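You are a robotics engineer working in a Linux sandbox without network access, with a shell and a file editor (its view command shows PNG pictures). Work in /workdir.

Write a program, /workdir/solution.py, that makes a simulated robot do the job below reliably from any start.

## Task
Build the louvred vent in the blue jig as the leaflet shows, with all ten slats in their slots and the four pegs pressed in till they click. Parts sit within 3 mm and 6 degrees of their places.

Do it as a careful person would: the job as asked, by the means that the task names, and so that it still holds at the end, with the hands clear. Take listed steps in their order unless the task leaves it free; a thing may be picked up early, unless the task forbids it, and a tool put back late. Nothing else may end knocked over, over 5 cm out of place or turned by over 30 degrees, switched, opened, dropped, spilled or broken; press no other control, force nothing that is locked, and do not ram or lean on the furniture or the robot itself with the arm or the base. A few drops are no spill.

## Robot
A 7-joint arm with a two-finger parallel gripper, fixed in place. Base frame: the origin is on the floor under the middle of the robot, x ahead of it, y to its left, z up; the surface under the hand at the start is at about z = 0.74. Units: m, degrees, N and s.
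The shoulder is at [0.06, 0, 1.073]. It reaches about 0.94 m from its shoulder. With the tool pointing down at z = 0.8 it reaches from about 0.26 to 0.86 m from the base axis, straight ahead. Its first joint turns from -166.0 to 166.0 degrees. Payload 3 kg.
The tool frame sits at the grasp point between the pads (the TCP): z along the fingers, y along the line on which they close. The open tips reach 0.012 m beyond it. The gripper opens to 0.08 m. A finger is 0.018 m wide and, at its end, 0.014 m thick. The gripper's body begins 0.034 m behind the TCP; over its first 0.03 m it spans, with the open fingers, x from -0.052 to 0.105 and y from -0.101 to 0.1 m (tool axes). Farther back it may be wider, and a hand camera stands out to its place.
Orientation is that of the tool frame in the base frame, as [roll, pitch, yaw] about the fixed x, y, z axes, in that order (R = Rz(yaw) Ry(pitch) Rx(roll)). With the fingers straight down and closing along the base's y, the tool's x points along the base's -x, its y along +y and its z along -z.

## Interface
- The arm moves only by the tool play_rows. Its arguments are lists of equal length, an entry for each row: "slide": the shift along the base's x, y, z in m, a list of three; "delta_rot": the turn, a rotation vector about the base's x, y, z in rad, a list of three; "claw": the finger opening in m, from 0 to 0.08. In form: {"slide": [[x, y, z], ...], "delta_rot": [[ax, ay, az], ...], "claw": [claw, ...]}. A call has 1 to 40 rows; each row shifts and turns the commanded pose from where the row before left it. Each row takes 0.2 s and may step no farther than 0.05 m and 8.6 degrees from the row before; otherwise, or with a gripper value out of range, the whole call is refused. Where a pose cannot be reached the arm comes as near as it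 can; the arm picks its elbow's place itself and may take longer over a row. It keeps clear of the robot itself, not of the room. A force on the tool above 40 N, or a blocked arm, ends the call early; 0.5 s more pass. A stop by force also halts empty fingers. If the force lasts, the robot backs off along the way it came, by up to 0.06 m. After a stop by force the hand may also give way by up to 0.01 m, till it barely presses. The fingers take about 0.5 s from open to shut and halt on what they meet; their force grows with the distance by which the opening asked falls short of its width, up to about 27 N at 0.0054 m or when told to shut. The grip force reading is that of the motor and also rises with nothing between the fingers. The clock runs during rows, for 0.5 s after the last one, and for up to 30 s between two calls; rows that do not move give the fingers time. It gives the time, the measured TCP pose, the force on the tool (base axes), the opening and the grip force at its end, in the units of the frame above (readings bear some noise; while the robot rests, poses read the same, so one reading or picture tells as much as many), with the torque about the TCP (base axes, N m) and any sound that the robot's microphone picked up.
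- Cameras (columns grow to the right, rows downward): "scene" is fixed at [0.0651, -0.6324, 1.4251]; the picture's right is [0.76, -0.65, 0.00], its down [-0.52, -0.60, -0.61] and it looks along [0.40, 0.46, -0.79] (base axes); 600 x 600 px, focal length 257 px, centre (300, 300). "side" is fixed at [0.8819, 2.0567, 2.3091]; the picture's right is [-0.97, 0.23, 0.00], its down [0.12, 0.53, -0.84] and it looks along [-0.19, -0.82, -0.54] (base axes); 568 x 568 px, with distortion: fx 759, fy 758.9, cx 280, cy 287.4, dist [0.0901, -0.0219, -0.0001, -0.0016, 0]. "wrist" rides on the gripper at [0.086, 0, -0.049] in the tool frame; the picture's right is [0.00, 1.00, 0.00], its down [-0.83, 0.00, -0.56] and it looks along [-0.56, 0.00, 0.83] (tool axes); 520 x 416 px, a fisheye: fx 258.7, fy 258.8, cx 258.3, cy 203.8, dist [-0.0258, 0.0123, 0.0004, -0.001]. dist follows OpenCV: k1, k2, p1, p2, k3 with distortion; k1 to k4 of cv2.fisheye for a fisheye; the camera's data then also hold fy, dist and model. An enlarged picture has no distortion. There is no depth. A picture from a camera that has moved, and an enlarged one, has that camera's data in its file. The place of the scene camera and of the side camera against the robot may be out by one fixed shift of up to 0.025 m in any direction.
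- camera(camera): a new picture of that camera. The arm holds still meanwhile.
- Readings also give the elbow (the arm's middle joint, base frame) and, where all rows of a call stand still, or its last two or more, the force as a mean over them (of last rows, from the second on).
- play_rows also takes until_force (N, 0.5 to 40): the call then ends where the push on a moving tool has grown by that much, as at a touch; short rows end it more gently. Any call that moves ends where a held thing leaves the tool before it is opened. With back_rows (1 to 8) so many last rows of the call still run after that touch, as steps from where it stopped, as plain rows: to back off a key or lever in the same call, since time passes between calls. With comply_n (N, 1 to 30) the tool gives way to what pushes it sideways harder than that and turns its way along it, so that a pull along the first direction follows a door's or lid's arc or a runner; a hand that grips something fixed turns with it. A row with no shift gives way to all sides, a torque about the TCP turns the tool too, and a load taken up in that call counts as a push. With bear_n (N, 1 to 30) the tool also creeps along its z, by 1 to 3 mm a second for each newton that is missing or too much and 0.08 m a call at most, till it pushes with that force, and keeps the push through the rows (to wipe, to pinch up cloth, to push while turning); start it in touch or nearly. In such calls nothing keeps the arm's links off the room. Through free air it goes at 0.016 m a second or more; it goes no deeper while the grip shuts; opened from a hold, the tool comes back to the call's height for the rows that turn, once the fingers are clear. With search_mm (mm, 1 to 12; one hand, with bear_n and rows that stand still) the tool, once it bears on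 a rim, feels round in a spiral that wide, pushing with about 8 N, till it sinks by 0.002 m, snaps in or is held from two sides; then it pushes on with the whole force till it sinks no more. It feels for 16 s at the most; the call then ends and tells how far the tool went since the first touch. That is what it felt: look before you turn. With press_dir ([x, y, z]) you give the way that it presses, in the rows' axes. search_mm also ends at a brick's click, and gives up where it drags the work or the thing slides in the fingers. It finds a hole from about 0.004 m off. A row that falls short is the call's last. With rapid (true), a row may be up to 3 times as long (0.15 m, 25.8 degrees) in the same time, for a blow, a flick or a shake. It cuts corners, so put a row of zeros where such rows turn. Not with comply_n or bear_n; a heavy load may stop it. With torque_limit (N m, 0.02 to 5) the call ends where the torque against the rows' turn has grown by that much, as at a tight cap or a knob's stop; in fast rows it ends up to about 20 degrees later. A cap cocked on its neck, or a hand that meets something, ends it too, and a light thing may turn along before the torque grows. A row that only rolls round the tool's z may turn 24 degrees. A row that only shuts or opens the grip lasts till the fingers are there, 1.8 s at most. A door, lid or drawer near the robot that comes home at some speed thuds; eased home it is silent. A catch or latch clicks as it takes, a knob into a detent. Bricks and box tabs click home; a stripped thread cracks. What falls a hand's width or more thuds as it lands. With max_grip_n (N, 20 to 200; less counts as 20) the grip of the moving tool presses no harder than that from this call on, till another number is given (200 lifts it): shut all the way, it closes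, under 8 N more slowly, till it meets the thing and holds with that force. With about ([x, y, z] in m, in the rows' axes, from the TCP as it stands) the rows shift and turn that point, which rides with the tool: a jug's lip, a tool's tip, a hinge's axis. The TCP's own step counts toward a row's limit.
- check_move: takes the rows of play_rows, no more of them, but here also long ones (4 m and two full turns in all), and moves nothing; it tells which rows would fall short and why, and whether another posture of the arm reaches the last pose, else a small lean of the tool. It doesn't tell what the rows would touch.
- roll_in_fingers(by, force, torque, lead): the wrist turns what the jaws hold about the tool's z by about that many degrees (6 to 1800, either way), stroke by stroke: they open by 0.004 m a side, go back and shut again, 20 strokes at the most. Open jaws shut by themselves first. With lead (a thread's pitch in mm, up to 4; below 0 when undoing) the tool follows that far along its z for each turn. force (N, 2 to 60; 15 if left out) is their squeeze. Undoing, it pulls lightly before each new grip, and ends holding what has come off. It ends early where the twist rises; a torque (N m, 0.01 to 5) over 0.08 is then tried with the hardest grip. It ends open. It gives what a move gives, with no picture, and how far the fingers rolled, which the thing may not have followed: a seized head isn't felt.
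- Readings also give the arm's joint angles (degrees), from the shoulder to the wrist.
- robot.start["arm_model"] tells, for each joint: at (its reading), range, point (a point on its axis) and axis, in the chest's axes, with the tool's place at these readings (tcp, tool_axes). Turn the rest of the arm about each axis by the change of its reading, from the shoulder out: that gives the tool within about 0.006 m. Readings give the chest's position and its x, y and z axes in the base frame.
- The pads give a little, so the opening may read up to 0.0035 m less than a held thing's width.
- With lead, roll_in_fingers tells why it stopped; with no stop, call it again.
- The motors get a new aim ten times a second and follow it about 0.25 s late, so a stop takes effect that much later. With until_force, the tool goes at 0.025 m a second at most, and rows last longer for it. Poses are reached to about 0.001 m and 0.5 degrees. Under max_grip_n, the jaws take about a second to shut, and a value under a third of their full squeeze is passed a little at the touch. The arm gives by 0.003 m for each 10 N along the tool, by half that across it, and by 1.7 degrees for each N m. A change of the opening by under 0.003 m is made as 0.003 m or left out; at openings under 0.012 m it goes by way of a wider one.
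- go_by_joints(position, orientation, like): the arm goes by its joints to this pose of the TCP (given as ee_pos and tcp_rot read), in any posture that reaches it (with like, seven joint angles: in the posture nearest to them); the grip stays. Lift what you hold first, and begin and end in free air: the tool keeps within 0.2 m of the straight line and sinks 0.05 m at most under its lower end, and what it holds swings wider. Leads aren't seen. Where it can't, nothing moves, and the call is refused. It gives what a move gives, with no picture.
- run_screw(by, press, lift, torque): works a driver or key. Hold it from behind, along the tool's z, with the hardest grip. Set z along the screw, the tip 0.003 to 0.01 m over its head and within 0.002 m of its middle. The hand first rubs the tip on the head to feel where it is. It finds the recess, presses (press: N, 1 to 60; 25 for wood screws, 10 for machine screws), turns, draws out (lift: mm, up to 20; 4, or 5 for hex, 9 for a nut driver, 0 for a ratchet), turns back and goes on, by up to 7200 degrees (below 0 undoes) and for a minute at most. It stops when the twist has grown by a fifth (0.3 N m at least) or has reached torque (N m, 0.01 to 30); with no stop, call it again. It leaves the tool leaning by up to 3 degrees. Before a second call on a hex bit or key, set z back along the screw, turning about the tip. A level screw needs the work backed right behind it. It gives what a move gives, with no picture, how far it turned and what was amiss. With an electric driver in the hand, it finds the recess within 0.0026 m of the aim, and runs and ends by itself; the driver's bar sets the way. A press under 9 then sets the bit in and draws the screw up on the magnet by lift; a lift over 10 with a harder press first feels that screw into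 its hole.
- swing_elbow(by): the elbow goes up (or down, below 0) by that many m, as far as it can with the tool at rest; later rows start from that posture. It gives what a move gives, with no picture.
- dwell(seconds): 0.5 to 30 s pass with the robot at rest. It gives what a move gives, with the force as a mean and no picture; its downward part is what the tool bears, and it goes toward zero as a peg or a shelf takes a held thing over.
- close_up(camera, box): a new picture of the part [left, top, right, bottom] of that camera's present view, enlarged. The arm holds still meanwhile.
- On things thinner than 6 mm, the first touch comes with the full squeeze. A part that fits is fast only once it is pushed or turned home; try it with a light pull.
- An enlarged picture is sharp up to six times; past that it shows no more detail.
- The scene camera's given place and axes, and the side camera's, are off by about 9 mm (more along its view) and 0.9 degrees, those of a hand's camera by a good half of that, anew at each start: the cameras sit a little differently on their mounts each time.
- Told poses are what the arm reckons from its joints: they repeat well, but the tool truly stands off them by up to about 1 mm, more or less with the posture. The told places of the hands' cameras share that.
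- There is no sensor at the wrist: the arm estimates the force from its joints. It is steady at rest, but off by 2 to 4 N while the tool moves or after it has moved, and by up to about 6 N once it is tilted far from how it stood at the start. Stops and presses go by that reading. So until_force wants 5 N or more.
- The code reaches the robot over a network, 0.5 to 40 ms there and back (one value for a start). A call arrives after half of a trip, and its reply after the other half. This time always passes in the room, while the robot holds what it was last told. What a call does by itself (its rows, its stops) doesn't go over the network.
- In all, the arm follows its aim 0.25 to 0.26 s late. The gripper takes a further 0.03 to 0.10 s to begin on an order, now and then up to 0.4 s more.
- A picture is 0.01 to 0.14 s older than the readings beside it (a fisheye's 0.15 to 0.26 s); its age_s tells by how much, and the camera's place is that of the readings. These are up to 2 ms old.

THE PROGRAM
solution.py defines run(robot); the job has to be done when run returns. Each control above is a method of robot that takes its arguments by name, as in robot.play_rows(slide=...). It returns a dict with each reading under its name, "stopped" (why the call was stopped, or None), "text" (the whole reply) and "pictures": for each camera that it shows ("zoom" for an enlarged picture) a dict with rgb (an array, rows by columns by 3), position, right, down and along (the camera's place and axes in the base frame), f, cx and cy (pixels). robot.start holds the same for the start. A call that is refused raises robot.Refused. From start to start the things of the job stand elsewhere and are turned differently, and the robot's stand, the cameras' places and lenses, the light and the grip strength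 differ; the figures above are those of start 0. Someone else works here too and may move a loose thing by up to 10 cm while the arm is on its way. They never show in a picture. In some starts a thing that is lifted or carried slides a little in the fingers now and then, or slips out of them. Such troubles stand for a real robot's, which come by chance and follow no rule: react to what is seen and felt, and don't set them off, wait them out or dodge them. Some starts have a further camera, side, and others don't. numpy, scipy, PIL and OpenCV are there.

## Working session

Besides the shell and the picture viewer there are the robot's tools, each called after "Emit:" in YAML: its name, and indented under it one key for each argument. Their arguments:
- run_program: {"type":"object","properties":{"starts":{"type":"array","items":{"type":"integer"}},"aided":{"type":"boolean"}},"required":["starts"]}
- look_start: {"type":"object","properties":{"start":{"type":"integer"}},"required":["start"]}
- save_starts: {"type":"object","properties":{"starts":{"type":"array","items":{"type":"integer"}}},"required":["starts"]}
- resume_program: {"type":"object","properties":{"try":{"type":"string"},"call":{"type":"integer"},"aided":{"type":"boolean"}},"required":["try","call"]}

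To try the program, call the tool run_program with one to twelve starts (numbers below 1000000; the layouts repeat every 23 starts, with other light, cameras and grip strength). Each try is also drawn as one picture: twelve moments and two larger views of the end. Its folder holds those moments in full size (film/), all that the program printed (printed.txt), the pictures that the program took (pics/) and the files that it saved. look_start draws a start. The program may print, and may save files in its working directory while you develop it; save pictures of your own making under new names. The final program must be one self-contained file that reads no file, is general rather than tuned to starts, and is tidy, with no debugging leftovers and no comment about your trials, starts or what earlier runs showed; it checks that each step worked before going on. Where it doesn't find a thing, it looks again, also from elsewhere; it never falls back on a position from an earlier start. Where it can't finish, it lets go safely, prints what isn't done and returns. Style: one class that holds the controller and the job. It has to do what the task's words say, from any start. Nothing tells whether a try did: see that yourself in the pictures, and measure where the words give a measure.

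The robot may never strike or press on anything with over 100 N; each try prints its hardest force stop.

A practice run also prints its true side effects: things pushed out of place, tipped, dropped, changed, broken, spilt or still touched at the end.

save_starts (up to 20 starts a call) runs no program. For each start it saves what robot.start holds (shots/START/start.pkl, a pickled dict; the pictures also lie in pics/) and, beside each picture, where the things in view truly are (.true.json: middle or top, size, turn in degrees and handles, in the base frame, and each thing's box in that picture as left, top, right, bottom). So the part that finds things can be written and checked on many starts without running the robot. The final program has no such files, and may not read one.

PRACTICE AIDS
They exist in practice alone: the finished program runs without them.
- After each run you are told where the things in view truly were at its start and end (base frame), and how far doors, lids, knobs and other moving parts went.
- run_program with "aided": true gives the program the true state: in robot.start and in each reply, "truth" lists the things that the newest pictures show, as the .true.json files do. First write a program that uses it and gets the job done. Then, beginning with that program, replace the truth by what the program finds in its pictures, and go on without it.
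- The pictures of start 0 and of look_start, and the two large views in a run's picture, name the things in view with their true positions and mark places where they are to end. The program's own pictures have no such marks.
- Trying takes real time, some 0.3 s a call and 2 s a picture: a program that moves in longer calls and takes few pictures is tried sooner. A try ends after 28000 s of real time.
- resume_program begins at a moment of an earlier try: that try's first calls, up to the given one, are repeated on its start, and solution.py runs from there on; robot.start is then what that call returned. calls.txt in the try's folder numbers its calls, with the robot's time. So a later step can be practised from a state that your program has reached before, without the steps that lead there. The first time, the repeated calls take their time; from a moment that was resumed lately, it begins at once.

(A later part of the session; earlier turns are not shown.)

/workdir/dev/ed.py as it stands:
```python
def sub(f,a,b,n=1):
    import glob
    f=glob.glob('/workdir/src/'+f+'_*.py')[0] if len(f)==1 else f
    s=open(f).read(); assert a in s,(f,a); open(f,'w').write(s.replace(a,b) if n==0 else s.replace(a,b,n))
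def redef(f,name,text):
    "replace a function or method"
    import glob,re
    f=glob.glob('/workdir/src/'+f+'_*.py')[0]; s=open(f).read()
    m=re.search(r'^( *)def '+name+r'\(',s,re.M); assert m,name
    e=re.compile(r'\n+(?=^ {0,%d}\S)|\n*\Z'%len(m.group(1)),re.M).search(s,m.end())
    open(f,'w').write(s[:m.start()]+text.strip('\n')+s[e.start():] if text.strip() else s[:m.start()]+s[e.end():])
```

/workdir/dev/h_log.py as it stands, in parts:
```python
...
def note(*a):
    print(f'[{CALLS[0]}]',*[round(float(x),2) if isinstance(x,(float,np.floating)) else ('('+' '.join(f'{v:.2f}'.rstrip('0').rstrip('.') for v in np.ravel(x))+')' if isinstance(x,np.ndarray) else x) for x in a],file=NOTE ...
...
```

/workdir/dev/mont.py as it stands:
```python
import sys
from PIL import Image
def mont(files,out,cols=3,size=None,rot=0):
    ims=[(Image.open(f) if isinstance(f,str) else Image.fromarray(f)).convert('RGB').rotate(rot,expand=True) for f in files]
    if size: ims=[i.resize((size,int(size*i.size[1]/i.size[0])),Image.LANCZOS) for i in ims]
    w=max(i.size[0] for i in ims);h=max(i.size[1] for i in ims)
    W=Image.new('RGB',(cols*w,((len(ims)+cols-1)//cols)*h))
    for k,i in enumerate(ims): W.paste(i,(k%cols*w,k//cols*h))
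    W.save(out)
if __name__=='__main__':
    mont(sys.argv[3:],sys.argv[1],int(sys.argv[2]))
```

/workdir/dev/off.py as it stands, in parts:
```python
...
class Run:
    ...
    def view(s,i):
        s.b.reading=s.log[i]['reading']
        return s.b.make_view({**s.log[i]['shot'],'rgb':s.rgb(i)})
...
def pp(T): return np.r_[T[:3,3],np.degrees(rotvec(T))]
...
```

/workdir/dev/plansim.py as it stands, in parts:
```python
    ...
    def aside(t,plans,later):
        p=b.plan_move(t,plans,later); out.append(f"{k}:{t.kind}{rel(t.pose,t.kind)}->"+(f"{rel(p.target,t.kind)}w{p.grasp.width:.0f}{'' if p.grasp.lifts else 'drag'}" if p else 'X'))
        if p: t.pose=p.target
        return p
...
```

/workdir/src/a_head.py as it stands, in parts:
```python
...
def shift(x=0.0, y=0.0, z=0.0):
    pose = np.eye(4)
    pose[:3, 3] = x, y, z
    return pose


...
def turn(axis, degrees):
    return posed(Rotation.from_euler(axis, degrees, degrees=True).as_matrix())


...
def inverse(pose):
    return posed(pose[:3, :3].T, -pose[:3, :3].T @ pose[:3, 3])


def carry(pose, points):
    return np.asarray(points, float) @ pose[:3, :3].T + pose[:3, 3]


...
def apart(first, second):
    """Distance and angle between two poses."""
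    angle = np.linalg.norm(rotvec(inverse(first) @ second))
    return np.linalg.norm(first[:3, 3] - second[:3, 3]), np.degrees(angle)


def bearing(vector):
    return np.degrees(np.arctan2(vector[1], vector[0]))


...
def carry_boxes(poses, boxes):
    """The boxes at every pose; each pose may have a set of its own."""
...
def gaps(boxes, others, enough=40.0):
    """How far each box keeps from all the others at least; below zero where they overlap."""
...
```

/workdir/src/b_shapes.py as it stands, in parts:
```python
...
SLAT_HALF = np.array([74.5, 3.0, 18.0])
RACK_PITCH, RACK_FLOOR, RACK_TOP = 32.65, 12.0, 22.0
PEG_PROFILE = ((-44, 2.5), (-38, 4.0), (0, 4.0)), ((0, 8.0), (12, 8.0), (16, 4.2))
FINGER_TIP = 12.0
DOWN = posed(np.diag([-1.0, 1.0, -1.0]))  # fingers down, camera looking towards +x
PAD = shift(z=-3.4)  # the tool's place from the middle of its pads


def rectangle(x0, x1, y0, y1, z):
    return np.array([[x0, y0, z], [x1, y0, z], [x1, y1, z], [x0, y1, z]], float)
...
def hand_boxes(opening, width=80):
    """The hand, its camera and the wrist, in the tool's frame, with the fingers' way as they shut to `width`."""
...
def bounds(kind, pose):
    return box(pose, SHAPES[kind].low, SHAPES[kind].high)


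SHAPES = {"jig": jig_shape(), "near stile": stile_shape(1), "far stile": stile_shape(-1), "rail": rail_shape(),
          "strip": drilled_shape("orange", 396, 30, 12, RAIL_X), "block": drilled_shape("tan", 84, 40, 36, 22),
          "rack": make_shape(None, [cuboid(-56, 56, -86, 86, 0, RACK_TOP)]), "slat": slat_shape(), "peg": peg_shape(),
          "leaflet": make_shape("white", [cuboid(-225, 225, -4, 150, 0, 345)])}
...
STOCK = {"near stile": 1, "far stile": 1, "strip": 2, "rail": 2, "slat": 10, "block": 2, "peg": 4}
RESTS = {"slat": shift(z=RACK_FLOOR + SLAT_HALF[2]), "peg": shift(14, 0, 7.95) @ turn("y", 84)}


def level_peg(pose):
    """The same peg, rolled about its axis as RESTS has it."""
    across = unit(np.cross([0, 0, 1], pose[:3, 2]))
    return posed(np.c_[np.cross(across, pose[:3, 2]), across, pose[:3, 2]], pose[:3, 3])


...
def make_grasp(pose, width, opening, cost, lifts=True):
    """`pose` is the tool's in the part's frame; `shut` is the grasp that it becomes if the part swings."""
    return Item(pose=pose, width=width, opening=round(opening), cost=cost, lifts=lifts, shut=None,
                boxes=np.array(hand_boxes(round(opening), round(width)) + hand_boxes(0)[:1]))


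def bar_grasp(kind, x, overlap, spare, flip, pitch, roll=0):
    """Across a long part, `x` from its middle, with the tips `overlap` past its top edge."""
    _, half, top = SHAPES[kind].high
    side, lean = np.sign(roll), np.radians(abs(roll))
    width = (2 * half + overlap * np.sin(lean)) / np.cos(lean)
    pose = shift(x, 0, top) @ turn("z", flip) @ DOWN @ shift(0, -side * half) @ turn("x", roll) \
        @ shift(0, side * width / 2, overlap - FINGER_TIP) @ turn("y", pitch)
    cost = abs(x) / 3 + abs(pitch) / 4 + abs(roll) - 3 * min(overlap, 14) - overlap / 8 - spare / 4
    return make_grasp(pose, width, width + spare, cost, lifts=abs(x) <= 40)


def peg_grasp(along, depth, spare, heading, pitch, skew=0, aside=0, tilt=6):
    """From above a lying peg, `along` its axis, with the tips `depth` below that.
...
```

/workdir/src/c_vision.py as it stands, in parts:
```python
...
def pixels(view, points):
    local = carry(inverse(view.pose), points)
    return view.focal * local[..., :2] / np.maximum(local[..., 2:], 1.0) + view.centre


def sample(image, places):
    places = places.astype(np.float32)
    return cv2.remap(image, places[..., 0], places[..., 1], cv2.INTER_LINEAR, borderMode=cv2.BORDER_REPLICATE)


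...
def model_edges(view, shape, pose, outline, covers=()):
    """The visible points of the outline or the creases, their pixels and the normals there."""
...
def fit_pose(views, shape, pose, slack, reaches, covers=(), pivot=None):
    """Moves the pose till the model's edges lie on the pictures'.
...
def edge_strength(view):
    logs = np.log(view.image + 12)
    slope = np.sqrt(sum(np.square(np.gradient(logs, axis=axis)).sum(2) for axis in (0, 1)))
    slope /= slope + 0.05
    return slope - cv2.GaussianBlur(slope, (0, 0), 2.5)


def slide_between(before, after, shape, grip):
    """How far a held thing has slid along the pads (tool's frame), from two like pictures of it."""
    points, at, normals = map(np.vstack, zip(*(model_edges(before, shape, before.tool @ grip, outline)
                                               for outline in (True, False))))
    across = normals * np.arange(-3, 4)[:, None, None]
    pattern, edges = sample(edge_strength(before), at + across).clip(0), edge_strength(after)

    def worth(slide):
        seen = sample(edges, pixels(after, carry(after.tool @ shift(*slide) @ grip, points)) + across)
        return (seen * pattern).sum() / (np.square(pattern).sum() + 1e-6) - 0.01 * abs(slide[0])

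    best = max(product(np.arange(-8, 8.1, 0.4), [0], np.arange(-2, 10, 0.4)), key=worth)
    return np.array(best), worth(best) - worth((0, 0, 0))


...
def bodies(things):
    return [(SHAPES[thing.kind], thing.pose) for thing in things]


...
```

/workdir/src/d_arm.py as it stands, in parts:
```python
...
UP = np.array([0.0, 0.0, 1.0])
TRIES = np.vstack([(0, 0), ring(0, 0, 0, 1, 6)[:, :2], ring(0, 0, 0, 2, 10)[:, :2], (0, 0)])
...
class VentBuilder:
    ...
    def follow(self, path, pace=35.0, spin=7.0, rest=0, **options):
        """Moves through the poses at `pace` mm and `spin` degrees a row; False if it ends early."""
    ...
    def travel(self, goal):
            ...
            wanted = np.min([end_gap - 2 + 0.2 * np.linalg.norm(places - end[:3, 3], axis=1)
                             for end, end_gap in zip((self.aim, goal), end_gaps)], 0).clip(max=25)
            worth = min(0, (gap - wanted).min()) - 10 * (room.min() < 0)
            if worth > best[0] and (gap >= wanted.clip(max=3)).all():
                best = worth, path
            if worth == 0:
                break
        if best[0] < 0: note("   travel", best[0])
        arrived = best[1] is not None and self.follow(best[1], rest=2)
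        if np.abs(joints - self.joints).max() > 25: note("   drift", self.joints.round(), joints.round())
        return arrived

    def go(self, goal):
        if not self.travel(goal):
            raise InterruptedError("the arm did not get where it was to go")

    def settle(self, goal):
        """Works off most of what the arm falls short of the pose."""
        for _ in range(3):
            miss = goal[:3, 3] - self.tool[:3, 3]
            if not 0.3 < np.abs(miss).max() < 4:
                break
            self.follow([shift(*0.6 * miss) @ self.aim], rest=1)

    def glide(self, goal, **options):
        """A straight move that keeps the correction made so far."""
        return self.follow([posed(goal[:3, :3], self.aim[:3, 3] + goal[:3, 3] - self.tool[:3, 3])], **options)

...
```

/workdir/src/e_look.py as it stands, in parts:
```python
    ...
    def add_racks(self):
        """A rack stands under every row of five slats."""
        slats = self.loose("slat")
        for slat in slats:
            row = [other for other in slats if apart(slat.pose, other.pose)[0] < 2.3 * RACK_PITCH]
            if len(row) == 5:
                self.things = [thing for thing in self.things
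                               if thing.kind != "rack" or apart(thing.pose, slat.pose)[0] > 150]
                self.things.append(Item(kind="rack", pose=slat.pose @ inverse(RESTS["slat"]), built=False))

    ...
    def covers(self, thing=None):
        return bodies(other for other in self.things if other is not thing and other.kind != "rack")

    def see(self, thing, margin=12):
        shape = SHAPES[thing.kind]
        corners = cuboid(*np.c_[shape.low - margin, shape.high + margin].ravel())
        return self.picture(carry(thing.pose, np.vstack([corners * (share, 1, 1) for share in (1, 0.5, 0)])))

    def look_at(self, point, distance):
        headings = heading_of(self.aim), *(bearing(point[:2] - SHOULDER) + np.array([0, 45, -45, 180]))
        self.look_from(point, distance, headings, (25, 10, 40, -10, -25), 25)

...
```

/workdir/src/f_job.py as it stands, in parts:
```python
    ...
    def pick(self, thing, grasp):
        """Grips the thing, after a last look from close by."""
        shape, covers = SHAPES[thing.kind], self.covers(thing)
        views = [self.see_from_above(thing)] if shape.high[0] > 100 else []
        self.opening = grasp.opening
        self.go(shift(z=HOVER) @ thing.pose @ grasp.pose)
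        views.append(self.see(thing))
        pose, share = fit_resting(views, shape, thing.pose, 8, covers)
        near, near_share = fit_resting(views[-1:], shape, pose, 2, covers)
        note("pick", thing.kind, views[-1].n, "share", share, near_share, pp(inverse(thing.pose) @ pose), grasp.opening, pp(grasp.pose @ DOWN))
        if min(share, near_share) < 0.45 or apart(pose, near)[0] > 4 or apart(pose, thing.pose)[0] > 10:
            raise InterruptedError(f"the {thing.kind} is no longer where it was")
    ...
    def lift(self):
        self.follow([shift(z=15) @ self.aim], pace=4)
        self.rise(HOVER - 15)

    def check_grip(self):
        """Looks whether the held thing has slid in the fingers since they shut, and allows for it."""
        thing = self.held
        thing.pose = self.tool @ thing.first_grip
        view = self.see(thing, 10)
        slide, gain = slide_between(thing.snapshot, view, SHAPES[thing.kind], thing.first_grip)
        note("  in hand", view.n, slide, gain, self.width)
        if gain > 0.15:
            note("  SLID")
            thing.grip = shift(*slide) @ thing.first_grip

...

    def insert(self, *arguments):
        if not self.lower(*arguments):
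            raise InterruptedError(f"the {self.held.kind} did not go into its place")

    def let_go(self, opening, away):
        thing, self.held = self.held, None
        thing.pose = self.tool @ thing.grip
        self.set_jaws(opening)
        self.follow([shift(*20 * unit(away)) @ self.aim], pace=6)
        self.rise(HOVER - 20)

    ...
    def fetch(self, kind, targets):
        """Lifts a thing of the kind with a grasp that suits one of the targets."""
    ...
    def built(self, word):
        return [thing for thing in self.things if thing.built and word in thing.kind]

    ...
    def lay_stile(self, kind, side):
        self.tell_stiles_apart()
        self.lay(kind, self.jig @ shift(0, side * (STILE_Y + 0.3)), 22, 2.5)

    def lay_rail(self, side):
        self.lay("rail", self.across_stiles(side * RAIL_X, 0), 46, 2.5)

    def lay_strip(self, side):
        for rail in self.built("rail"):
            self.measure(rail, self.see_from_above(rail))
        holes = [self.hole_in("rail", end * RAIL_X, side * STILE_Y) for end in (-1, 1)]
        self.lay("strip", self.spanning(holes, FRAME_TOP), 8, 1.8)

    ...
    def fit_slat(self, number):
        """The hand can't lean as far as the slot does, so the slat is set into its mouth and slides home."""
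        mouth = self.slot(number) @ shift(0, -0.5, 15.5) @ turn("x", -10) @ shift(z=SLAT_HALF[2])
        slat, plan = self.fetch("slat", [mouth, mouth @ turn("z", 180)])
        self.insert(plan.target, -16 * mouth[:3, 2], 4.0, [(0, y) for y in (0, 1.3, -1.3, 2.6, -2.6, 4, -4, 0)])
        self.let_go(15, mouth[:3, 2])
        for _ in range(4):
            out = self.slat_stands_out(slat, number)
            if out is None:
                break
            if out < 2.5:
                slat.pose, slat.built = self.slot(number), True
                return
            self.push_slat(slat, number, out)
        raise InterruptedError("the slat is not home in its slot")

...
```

View /tmp/a.png

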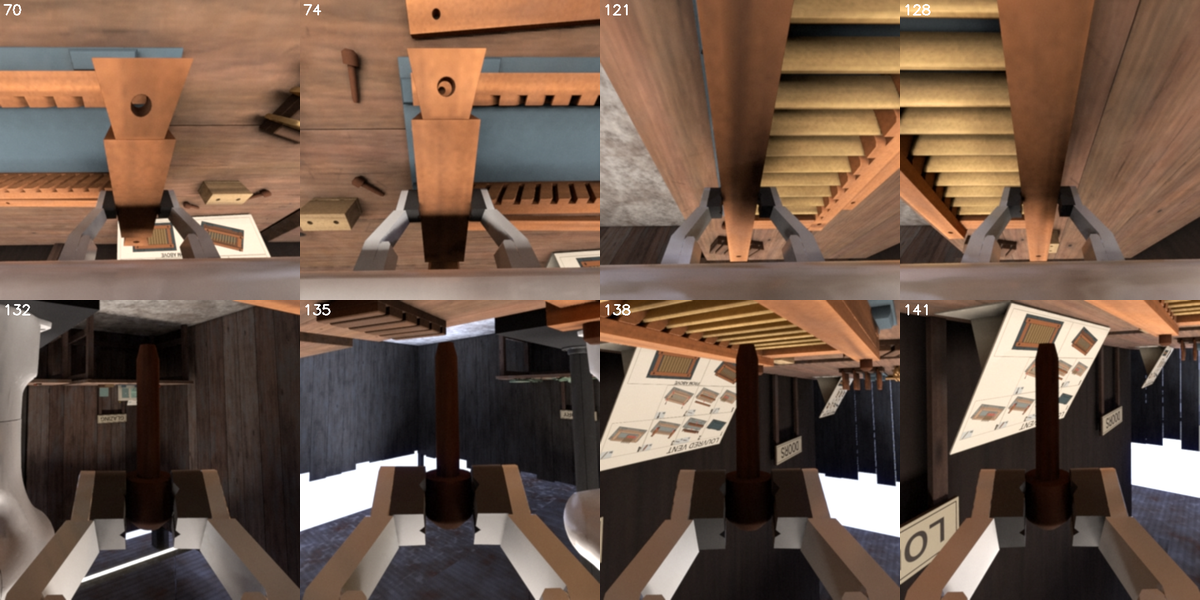

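```bash
cd /workdir && cat > /tmp/p.py <<'E'
exec(open('/workdir/dev/off.py').read())
import re
def anchor(b,v,things):
    q,s=fit_pose([v],SHAPES['jig'],b.jig,(1,1,1,.2,.2,.2),(4,2,1),bodies(things),pivot=shift(*v.pose[:3,3]))
    return q@inverse(b.jig),s
for run in ('021_start3','021_start13','021_start14','021_start15'):
    r=Run(run); b=r.b; N=open(r.dir+'/notes.txt').read()
    for m in re.finditer(r'pick (\w+ stile|strip) (\d+) .*\n(?:(?!.*true).*\n)*.*true \D+ \((\S+).*\n(?:(?!.*placed).*\n)*.*placed (\d+) \S+ \((\S+ \S+)',N):
        i=int(m.group(2))-1; out=[]; h=r.log[i+3]['held']
        if h is None: continue
        for j,P in ((i,h.home),(int(m.group(4)),None)):
            L=r.log[j]; v=r.view(j); things=[t for t in L['things'] if t.kind!='rack']
            if P is None: P=min([t for t in things if t.kind==h.kind],key=lambda t:apart(t.pose,h.pose)[0]).pose
            E,s=anchor(b,v,things); out.append('%s %.1f'%(pp(inverse(P)@E@P)[[0,1,2,5]].round(1),s))
        sg=np.sign(h.grip[0,0])
        print(run[-2:],m.group(1),'pickview',out[0],'true x %.1f'%(sg*float(m.group(3))),'| after',out[1],'seen',m.group(5))
E
python3 /tmp/p.py
```

```text
t3 far stile pickview [-0.1 -2.8  0.4  0.1] 0.5 true x 0.2 | after [-0.3 -0.8 -0.3 -0. ] 0.9 seen 0.14 -0.41
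t3 near stile pickview [-0.6  0.5 -0.4 -0. ] 0.9 true x 0.0 | after [ 0.4  0.3 -0.5 -0.1] 0.9 seen 0.2 0.56
t3 strip pickview [-0.2  0.5  0.1 -0. ] 0.7 true x -0.7 | after [ 0.4 -0.  -0.3 -0.1] 0.8 seen 1.17 0.71
t3 strip pickview [ 1.1 -0.3 -0.1 -0. ] 0.7 true x -1.9 | after [-0.4 -0.7 -0.5  0. ] 0.8 seen -1.99 0.46
13 near stile pickview [-0.3  0.5 -0.5  0.1] 0.9 true x 0.4 | after [0.2 0.2 0.1 0. ] 0.9 seen 1.07 0.43
13 strip pickview [ 0.   0.3 -0.3  0. ] 0.7 true x 0.4 | after [ 0.2  0.1 -0.1 -0. ] 0.8 seen 0.79 -0.12
13 strip pickview [-0.   1.4 -0.   0. ] 0.4 true x -0.0 | after [-0.   0.   0.2  0. ] 0.8 seen 0.96 0.34
14 strip pickview [ 0.  -0.1 -0.3  0.1] 0.8 true x 0.4 | after [0.  0.2 0.  0. ] 0.9 seen -0.69 0.08
14 near stile pickview [-0.1  0.2 -0.3  0. ] 0.8 true x -0.5 | after [-1.9  1.8  0.2  0.1] 0.7 seen -2.18 1.65
15 far stile pickview [-0.3  0.2 -0.4  0.1] 0.8 true x 0.6 | after [ 0.  -0.4 -0.1 -0. ] 0.9 seen 0.24 0.16
15 near stile pickview [-0.   0.3 -0.5  0. ] 0.9 true x 0.0 | after [-0.3  0.1  0.2  0. ] 0.9 seen -0.62 -0.03
15 strip pickview [-0.1  2.1 -0.2  0.1] 0.5 true x 0.3 | after [-0.1  0.1  0.1  0. ] 0.8 seen 0.68 -0.08
15 strip pickview [-0.1  1.  -0.1  0. ] 0.4 true x -0.7 | after [0.3 0.6 0.  0. ] 0.8 seen 1.18 0.01
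```

```bash
cd /workdir && cat > /tmp/e.py <<'E'
exec(open('/workdir/dev/ed.py').read())
redef('c','slide_between','''
def slide_between(before, after, shape, grip, moves):
    """Which of the moves a held thing has made between two like pictures of it; None if it has stayed."""
    points, at, normals = map(np.vstack, zip(*(model_edges(before, shape, before.tool @ grip, outline)
                                               for outline in (True, False))))
    across = normals * np.arange(-3, 4)[:, None, None]
    pattern, edges = sample(edge_strength(before), at + across).clip(0), edge_strength(after)

    def worth(move):
        seen = sample(edges, pixels(after, carry(after.tool @ move @ grip, points)) + across)
        return (seen * pattern).sum() / (np.square(pattern).sum() + 1e-6) - 0.01 * abs(move[0, 3])

    best = max(moves, key=worth)
    note("  in hand", after.n, pp(best)[[0, 2, 4]], worth(best), worth(np.eye(4)))
    return best if worth(best) > worth(np.eye(4)) + 0.15 else None
''')
sub('b','''PAD = shift(z=-3.4)  # the tool's place from the middle of its pads
''','''PAD = shift(z=-3.4)  # the tool's place from the middle of its pads
SLIDES = [shift(x, 0, z) for x, z in product(np.arange(-8, 8.1, 0.4), np.arange(-2, 10, 0.4))]
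PIVOTS = [shift(z=6 + z) @ turn("y", angle) @ shift(z=-6) for z, angle in product(np.arange(-4, 8, 0.5), range(-14, 15))]
''')
redef('f','check_grip','''
    def check_grip(self, moves):
        """Looks whether the held thing has made one of the moves since the fingers shut, and allows for it."""
        thing = self.held
        thing.pose = self.tool @ thing.first_grip
        view = self.see(thing, 10)
        move = slide_between(thing.snapshot, view, SHAPES[thing.kind], thing.first_grip, moves)
        if move is not None: note("  SLID")
        thing.grip = thing.first_grip if move is None else move @ thing.first_grip
        thing.pose = self.tool @ thing.grip
        return view

    def sight(self, view):
        """How far to aim off, going by the held part's end and the stile that the camera sees under it."""
        held, error = self.held, np.zeros(3)
        if held.kind in ("rail", "slat"):
            stile = min(self.built("stile"), key=lambda stile: apart(stile.pose, view.pose)[0])
            for thing, slack, sign in ((stile, (1.5, 1.5, 0, 0, 0, 0), 1), (held, (2, 0.5, 0, 0, 0, 0.3), -1)):
                pose, share = fit_pose([view], SHAPES[thing.kind], thing.pose, slack, (2.5, 1.2, 0.6), self.covers(thing))
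                error += sign * (share > 0.45) * (pose - thing.pose)[:3, 3].clip(-1.5, 1.5)
                note("  sight", thing.kind, share, (pose - thing.pose)[:3, 3] @ self.jig[:3, :2])
        return error
''')
redef('f','lower','''
    def lower(self, target, way, tolerance, offsets=((0, 0),), force=9, sighted=False):
        """Takes the held thing along `way` to the target; where it meets a rim it tries a little aside."""
        def tool_at(share, offset=(0, 0)):
            return shift(*self.jig[:3, :2] @ offset * side - share * way) @ target @ inverse(thing.grip)

        thing, length, share, side = self.held, np.linalg.norm(way), 1.0, 1
        self.go(shift(z=25) @ tool_at(1))
        view = self.check_grip(SLIDES)
        if sighted:
            target = shift(*self.sight(view)) @ target
        for count, offset in enumerate(offsets):
            self.glide(tool_at(share, offset), pace=6, until_force=12)
            self.settle(tool_at(share, offset))
            self.glide(tool_at(-1 / length, offset), pace=2, until_force=force)
            short = (tool_at(0, offset) - self.tool)[:3, 3] @ way / length
            if sighted and (short > tolerance or thing.kind == "slat"):
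                self.check_grip(PIVOTS)
            ends = np.outer((1, -1), (SHAPES[thing.kind].high[0] * sighted, 0, 0))
            shorts = (carry(tool_at(0, offset) @ thing.grip, ends) - carry(self.tool @ thing.grip, ends)) @ way / length
            note("  down", offset, short, shorts, self.reading["force"], self.reading["torque"])
            if shorts.max() < tolerance:
                return True
            if count == 0 and np.ptp(shorts) > 4:
                side = -np.sign(target[:3, :3] @ ends[shorts.argmax()] @ self.jig[:3, 1])
            share = (shorts.max() + 3) / length
            self.follow([shift(*-3 * way / length) @ self.aim], pace=3)
        return False
''')
sub('f','''    def insert(self, *arguments):
        if not self.lower(*arguments):''','''    def insert(self, *arguments):
        if not self.lower(*arguments, sighted=self.held.kind in ("rail", "slat")):''')
sub('f','''        if held.kind in ("rail", "slat"):
            stile = min(self.built("stile"), key=lambda stile: apart(stile.pose, view.pose)[0])
            for thing, slack, sign in ((stile, (1.5, 1.5, 0, 0, 0, 0), 1), (held, (2, 0.5, 0, 0, 0, 0.3), -1)):
                pose, share = fit_pose([view], SHAPES[thing.kind], thing.pose, slack, (2.5, 1.2, 0.6), self.covers(thing))
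                error += sign * (share > 0.45) * (pose - thing.pose)[:3, 3].clip(-1.5, 1.5)
                note(''','''        stile = min(self.built("stile"), key=lambda stile: apart(stile.pose, view.pose)[0])
        for thing, slack, sign in ((stile, (1.5, 1.5, 0, 0, 0, 0), 1), (held, (2, 0.5, 0, 0, 0, 0.3), -1)):
            pose, share = fit_pose([view], SHAPES[thing.kind], thing.pose, slack, (2.5, 1.2, 0.6), self.covers(thing))
            error += sign * (share > 0.45) * (pose - thing.pose)[:3, 3].clip(-1.5, 1.5)
            note(''')
sub('f','-16 * mouth[:3, 2], 4.0,','-16 * mouth[:3, 2], 2.8,')
sub('d','self.follow(best[1], rest=2)','self.follow(best[1], rest=5)')
redef('e','see_from_above','''
    def anchored(self, view):
        """Takes the arm's error out of a view, if it shows enough of the jig."""
        pose, share = fit_pose([view], SHAPES["jig"], self.jig, (1, 1, 1, 0.2, 0.2, 0.2), (4, 2, 1), self.covers(),
                               pivot=shift(*view.pose[:3, 3]))
        if share > 0.65:
            view.pose = self.jig @ inverse(pose) @ view.pose
        return view

    def see_from_above(self, thing, margin=25):
        self.look_at(bounds(thing.kind, thing.pose)[:, 3], 150 + 0.8 * SHAPES[thing.kind].high[0])
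        return self.anchored(self.see(thing, margin))
''')
redef('f','lay','''
    def miss_of(self, thing, target):
        """Looks how far the ends of a part that was laid lie off their places."""
        shape, thing.pose = SHAPES[thing.kind], target
        view = self.see_from_above(thing)
        thing.pose, share = fit_pose([view], shape, target, (5, 5, 0.3, 0.1, 2, 3), (8, 4, 2, 1), self.covers(thing))
        miss = np.abs(carry(inverse(target) @ thing.pose, [shape.low, shape.high]) - [shape.low, shape.high]).max(0)
        note("  placed", view.n, share, pp(inverse(target) @ thing.pose), miss)
        if share < 0.5 or miss[2] > 3:
            self.lose(thing, "does not lie in its place")
        return miss[:2].max()

    def lay(self, kind, place, drop, tolerance):
        """Lays a stile, rail or strip straight down into its place, and again if it lies a little off."""
        thing, plan = self.fetch(kind, [place] if "stile" in kind else [place, place @ turn("z", 180)])
        for tries in range(4):
            if tries:
                self.pick(thing, plan.grasp)
                self.lift()
            self.insert(plan.target, -drop * UP, drop / 3.3, 1.2 * TRIES, 12)
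            self.let_go(plan.grasp.opening, UP)
            if self.miss_of(thing, plan.target) < tolerance + 0.3 * tries:
                thing.built = True
                return
        self.lose(thing, "does not stay in its place")
''')
sub('f','FRAME_TOP), 8, 1.8)','FRAME_TOP), 8, 1.3)')
sub('f','22, 2.5)','22, 2.0)'); sub('f','46, 2.5)','46, 2.0)')

# ---- parts that lie on another face
sub('b','''RESTS = {"slat": shift(z=RACK_FLOOR + SLAT_HALF[2]), "peg": shift(14, 0, 7.95) @ turn("y", 84)}
''','''

@cache
def rest(kind, quarter=0):
    """How the part lies on the bench, rolled by so many quarter turns about its length."""
    if kind == "peg":
        return shift(14, 0, 7.95) @ turn("y", 84)
    corners = carry(turn("x", 90 * quarter), SHAPES[kind].corners)
    low, high = corners.min(0), corners.max(0)
    floor = RACK_FLOOR if kind == "slat" and not quarter else 0
    return shift(0, -(low[1] + high[1]) / 2, floor - low[2]) @ turn("x", 90 * quarter)


def quarter_of(thing):
    return 0 if thing.kind == "peg" else round(bearing(thing.pose[2, 2:0:-1]) / 90) % 4
''')
sub('b','as RESTS has it','as it is at rest')
sub('e','inverse(RESTS["slat"])','inverse(rest("slat"))')
redef('b','bar_grasp','''
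def bar_grasp(kind, quarter, x, overlap, spare, flip, pitch, roll=0):
    """Across a long part, `x` from its middle, with the tips `overlap` past its top edge."""
    _, half, top = carry(rest(kind, quarter), SHAPES[kind].corners).max(0)
    side, lean = np.sign(roll), np.radians(abs(roll))
    width = (2 * half + overlap * np.sin(lean)) / np.cos(lean)
    pose = inverse(rest(kind, quarter)) @ shift(x, 0, top) @ turn("z", flip) @ DOWN @ shift(0, -side * half) \\
        @ turn("x", roll) @ shift(0, side * width / 2, overlap - FINGER_TIP) @ turn("y", pitch)
    cost = abs(x) / 3 + abs(pitch) / 4 + abs(roll) - 3 * min(overlap, 14) - overlap / 8 - spare / 4
    return make_grasp(pose, width, width + spare, cost, lifts=abs(x) < 70)
''')
redef('b','grasps','''
def peg_grasps(makeshift):
    if not makeshift:  # half of the quarter turn that sets it upright is made before the fingers shut
        return [make_grasp(shift(-4.5, 0, 7) @ DOWN @ turn("y", -lean) @ PAD, 16, 16 + spare,
                           abs(lean - 50) / 2 - spare / 4) for lean, spare in product((44, 50, 56), (14, 7))]
    pitches = (0, -15, 15, 30, 45)
    by_head = product((7, 12), (6.5, 4, 2.5), (14, 8, 5), FLIPS, pitches)
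    by_shaft = product((-12, -20, -28), (4, 2.5), (12, 6), FLIPS, pitches, (0, 25, -25, 50, -50))
    by_ends = product([-14], (5.5, 4.5), (12, 6), (90, -90), pitches, [0], (0, 5, -5), (6, -2))
    return [peg_grasp(*way) for way in (*by_head, *by_shaft, *by_ends)]


def bar_grasps(kind, quarter, *choices):
    """The grasps made of the choices, less those in which the hand meets the part."""
    ways = [bar_grasp(kind, quarter, *way) for way in product(*choices)]
    hands = carry_boxes([way.pose for way in ways], [hand_boxes(way.opening) for way in ways])
    return [way for way, gap in zip(ways, gaps(hands, [bounds(kind, np.eye(4))]).min(1)) if gap > 1.5]


@cache
def grasps(kind, makeshift=False, quarter=0):
    """The ways to take a part: for building it in, or makeshift ones for moving it on the bench."""
    if kind == "peg":
        return peg_grasps(makeshift)
    if kind == "slat" and makeshift:
        overlaps = (9, 5) if quarter else (12, 7)
        return bar_grasps(kind, quarter, (0, 25, -25, 50, -50), overlaps, (11, 6), FLIPS, (0, 15, 30), (0, 15, -15))
    if kind == "slat":
        return bar_grasps(kind, 0, [0], [12], [11], FLIPS, (0, 15, 30))
    overlaps = (9, 6.5, 2.6) if kind == "strip" else (22, 14)
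    if not makeshift:
        return bar_grasps(kind, 0, (0, 20, -20, 40, -40), overlaps, (16, 6), FLIPS, (0, 12, 24, 32))
    places = (0, 40, -40) if kind == "rail" else (0, 40, -40, 90, -90, 135, -135)
    overlap, spare, rolls = (2.5, 4, (7, -7)) if kind == "strip" else (6, 10, (12, -12, 21, -21, 29, -29))
    return (bar_grasps(kind, quarter, places, overlaps, (16, 6), FLIPS, (0, 24))
            + bar_grasps(kind, quarter, places, [overlap], [spare], FLIPS, (0, 16, 32), rolls))
''')
sub('b','@cache\ndef peg_grasps','def peg_grasps')
sub('b','FINGER_TIP = 12.0\n','FINGER_TIP = 12.0\nFLIPS = (0, 180)\n')
E
python3 /tmp/e.py; grep -n "RESTS\|rest\b" src/*.py | grep -v "rest=" | cut -c1-170
```

```text
src/b_shapes.py:175:def rest(kind, quarter=0):
src/b_shapes.py:190:    """The same peg, rolled about its axis as it is at rest."""
src/b_shapes.py:206:    _, half, top = carry(rest(kind, quarter), SHAPES[kind].corners).max(0)
src/b_shapes.py:209:    pose = inverse(rest(kind, quarter)) @ shift(x, 0, top) @ turn("z", flip) @ DOWN @ shift(0, -side * half) \
src/c_vision.py:183:    """The views that show most of the shape, and from nearest by."""
src/c_vision.py:227:def likely_places(plan, shape, rest, half, step, count):
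src/c_vision.py:228:    """The poses on the plan at which the shape, lying as `rest` says, matches it best."""
src/c_vision.py:229:    outlines = [carry(rest, corners) for corners in shape.solids]
src/d_arm.py:153:        rows = np.array(rows + [np.zeros(6)] * rest)
src/e_look.py:149:        """Up to `count` things of the kind that rest on the frame's plane."""
src/e_look.py:150:        shape, rest = SHAPES[kind], RESTS.get(kind, np.eye(4))
src/e_look.py:155:        for place, likeness in likely_places(plan, shape, rest, half, step, count + 3):
src/e_look.py:156:            near = nearest_views(views, shape, frame @ place @ rest)
src/e_look.py:158:                pose, share = fit_resting(near, shape, frame @ place @ turn("z", angle) @ rest, 8, covers)
src/e_look.py:205:                self.things.append(Item(kind="rack", pose=slat.pose @ inverse(rest("slat")), built=False))
src/f_job.py:17:        """Poses on the bench where the thing would lie clear of all else, the nearest first."""
src/f_job.py:18:        shape, rest = SHAPES[thing.kind], RESTS.get(thing.kind, np.eye(4))
src/f_job.py:19:        flat = thing.pose @ inverse(rest)
src/f_job.py:25:                          @ turn("z", bearing(flat[:3, 0]) + angle - axes - way) @ rest
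```

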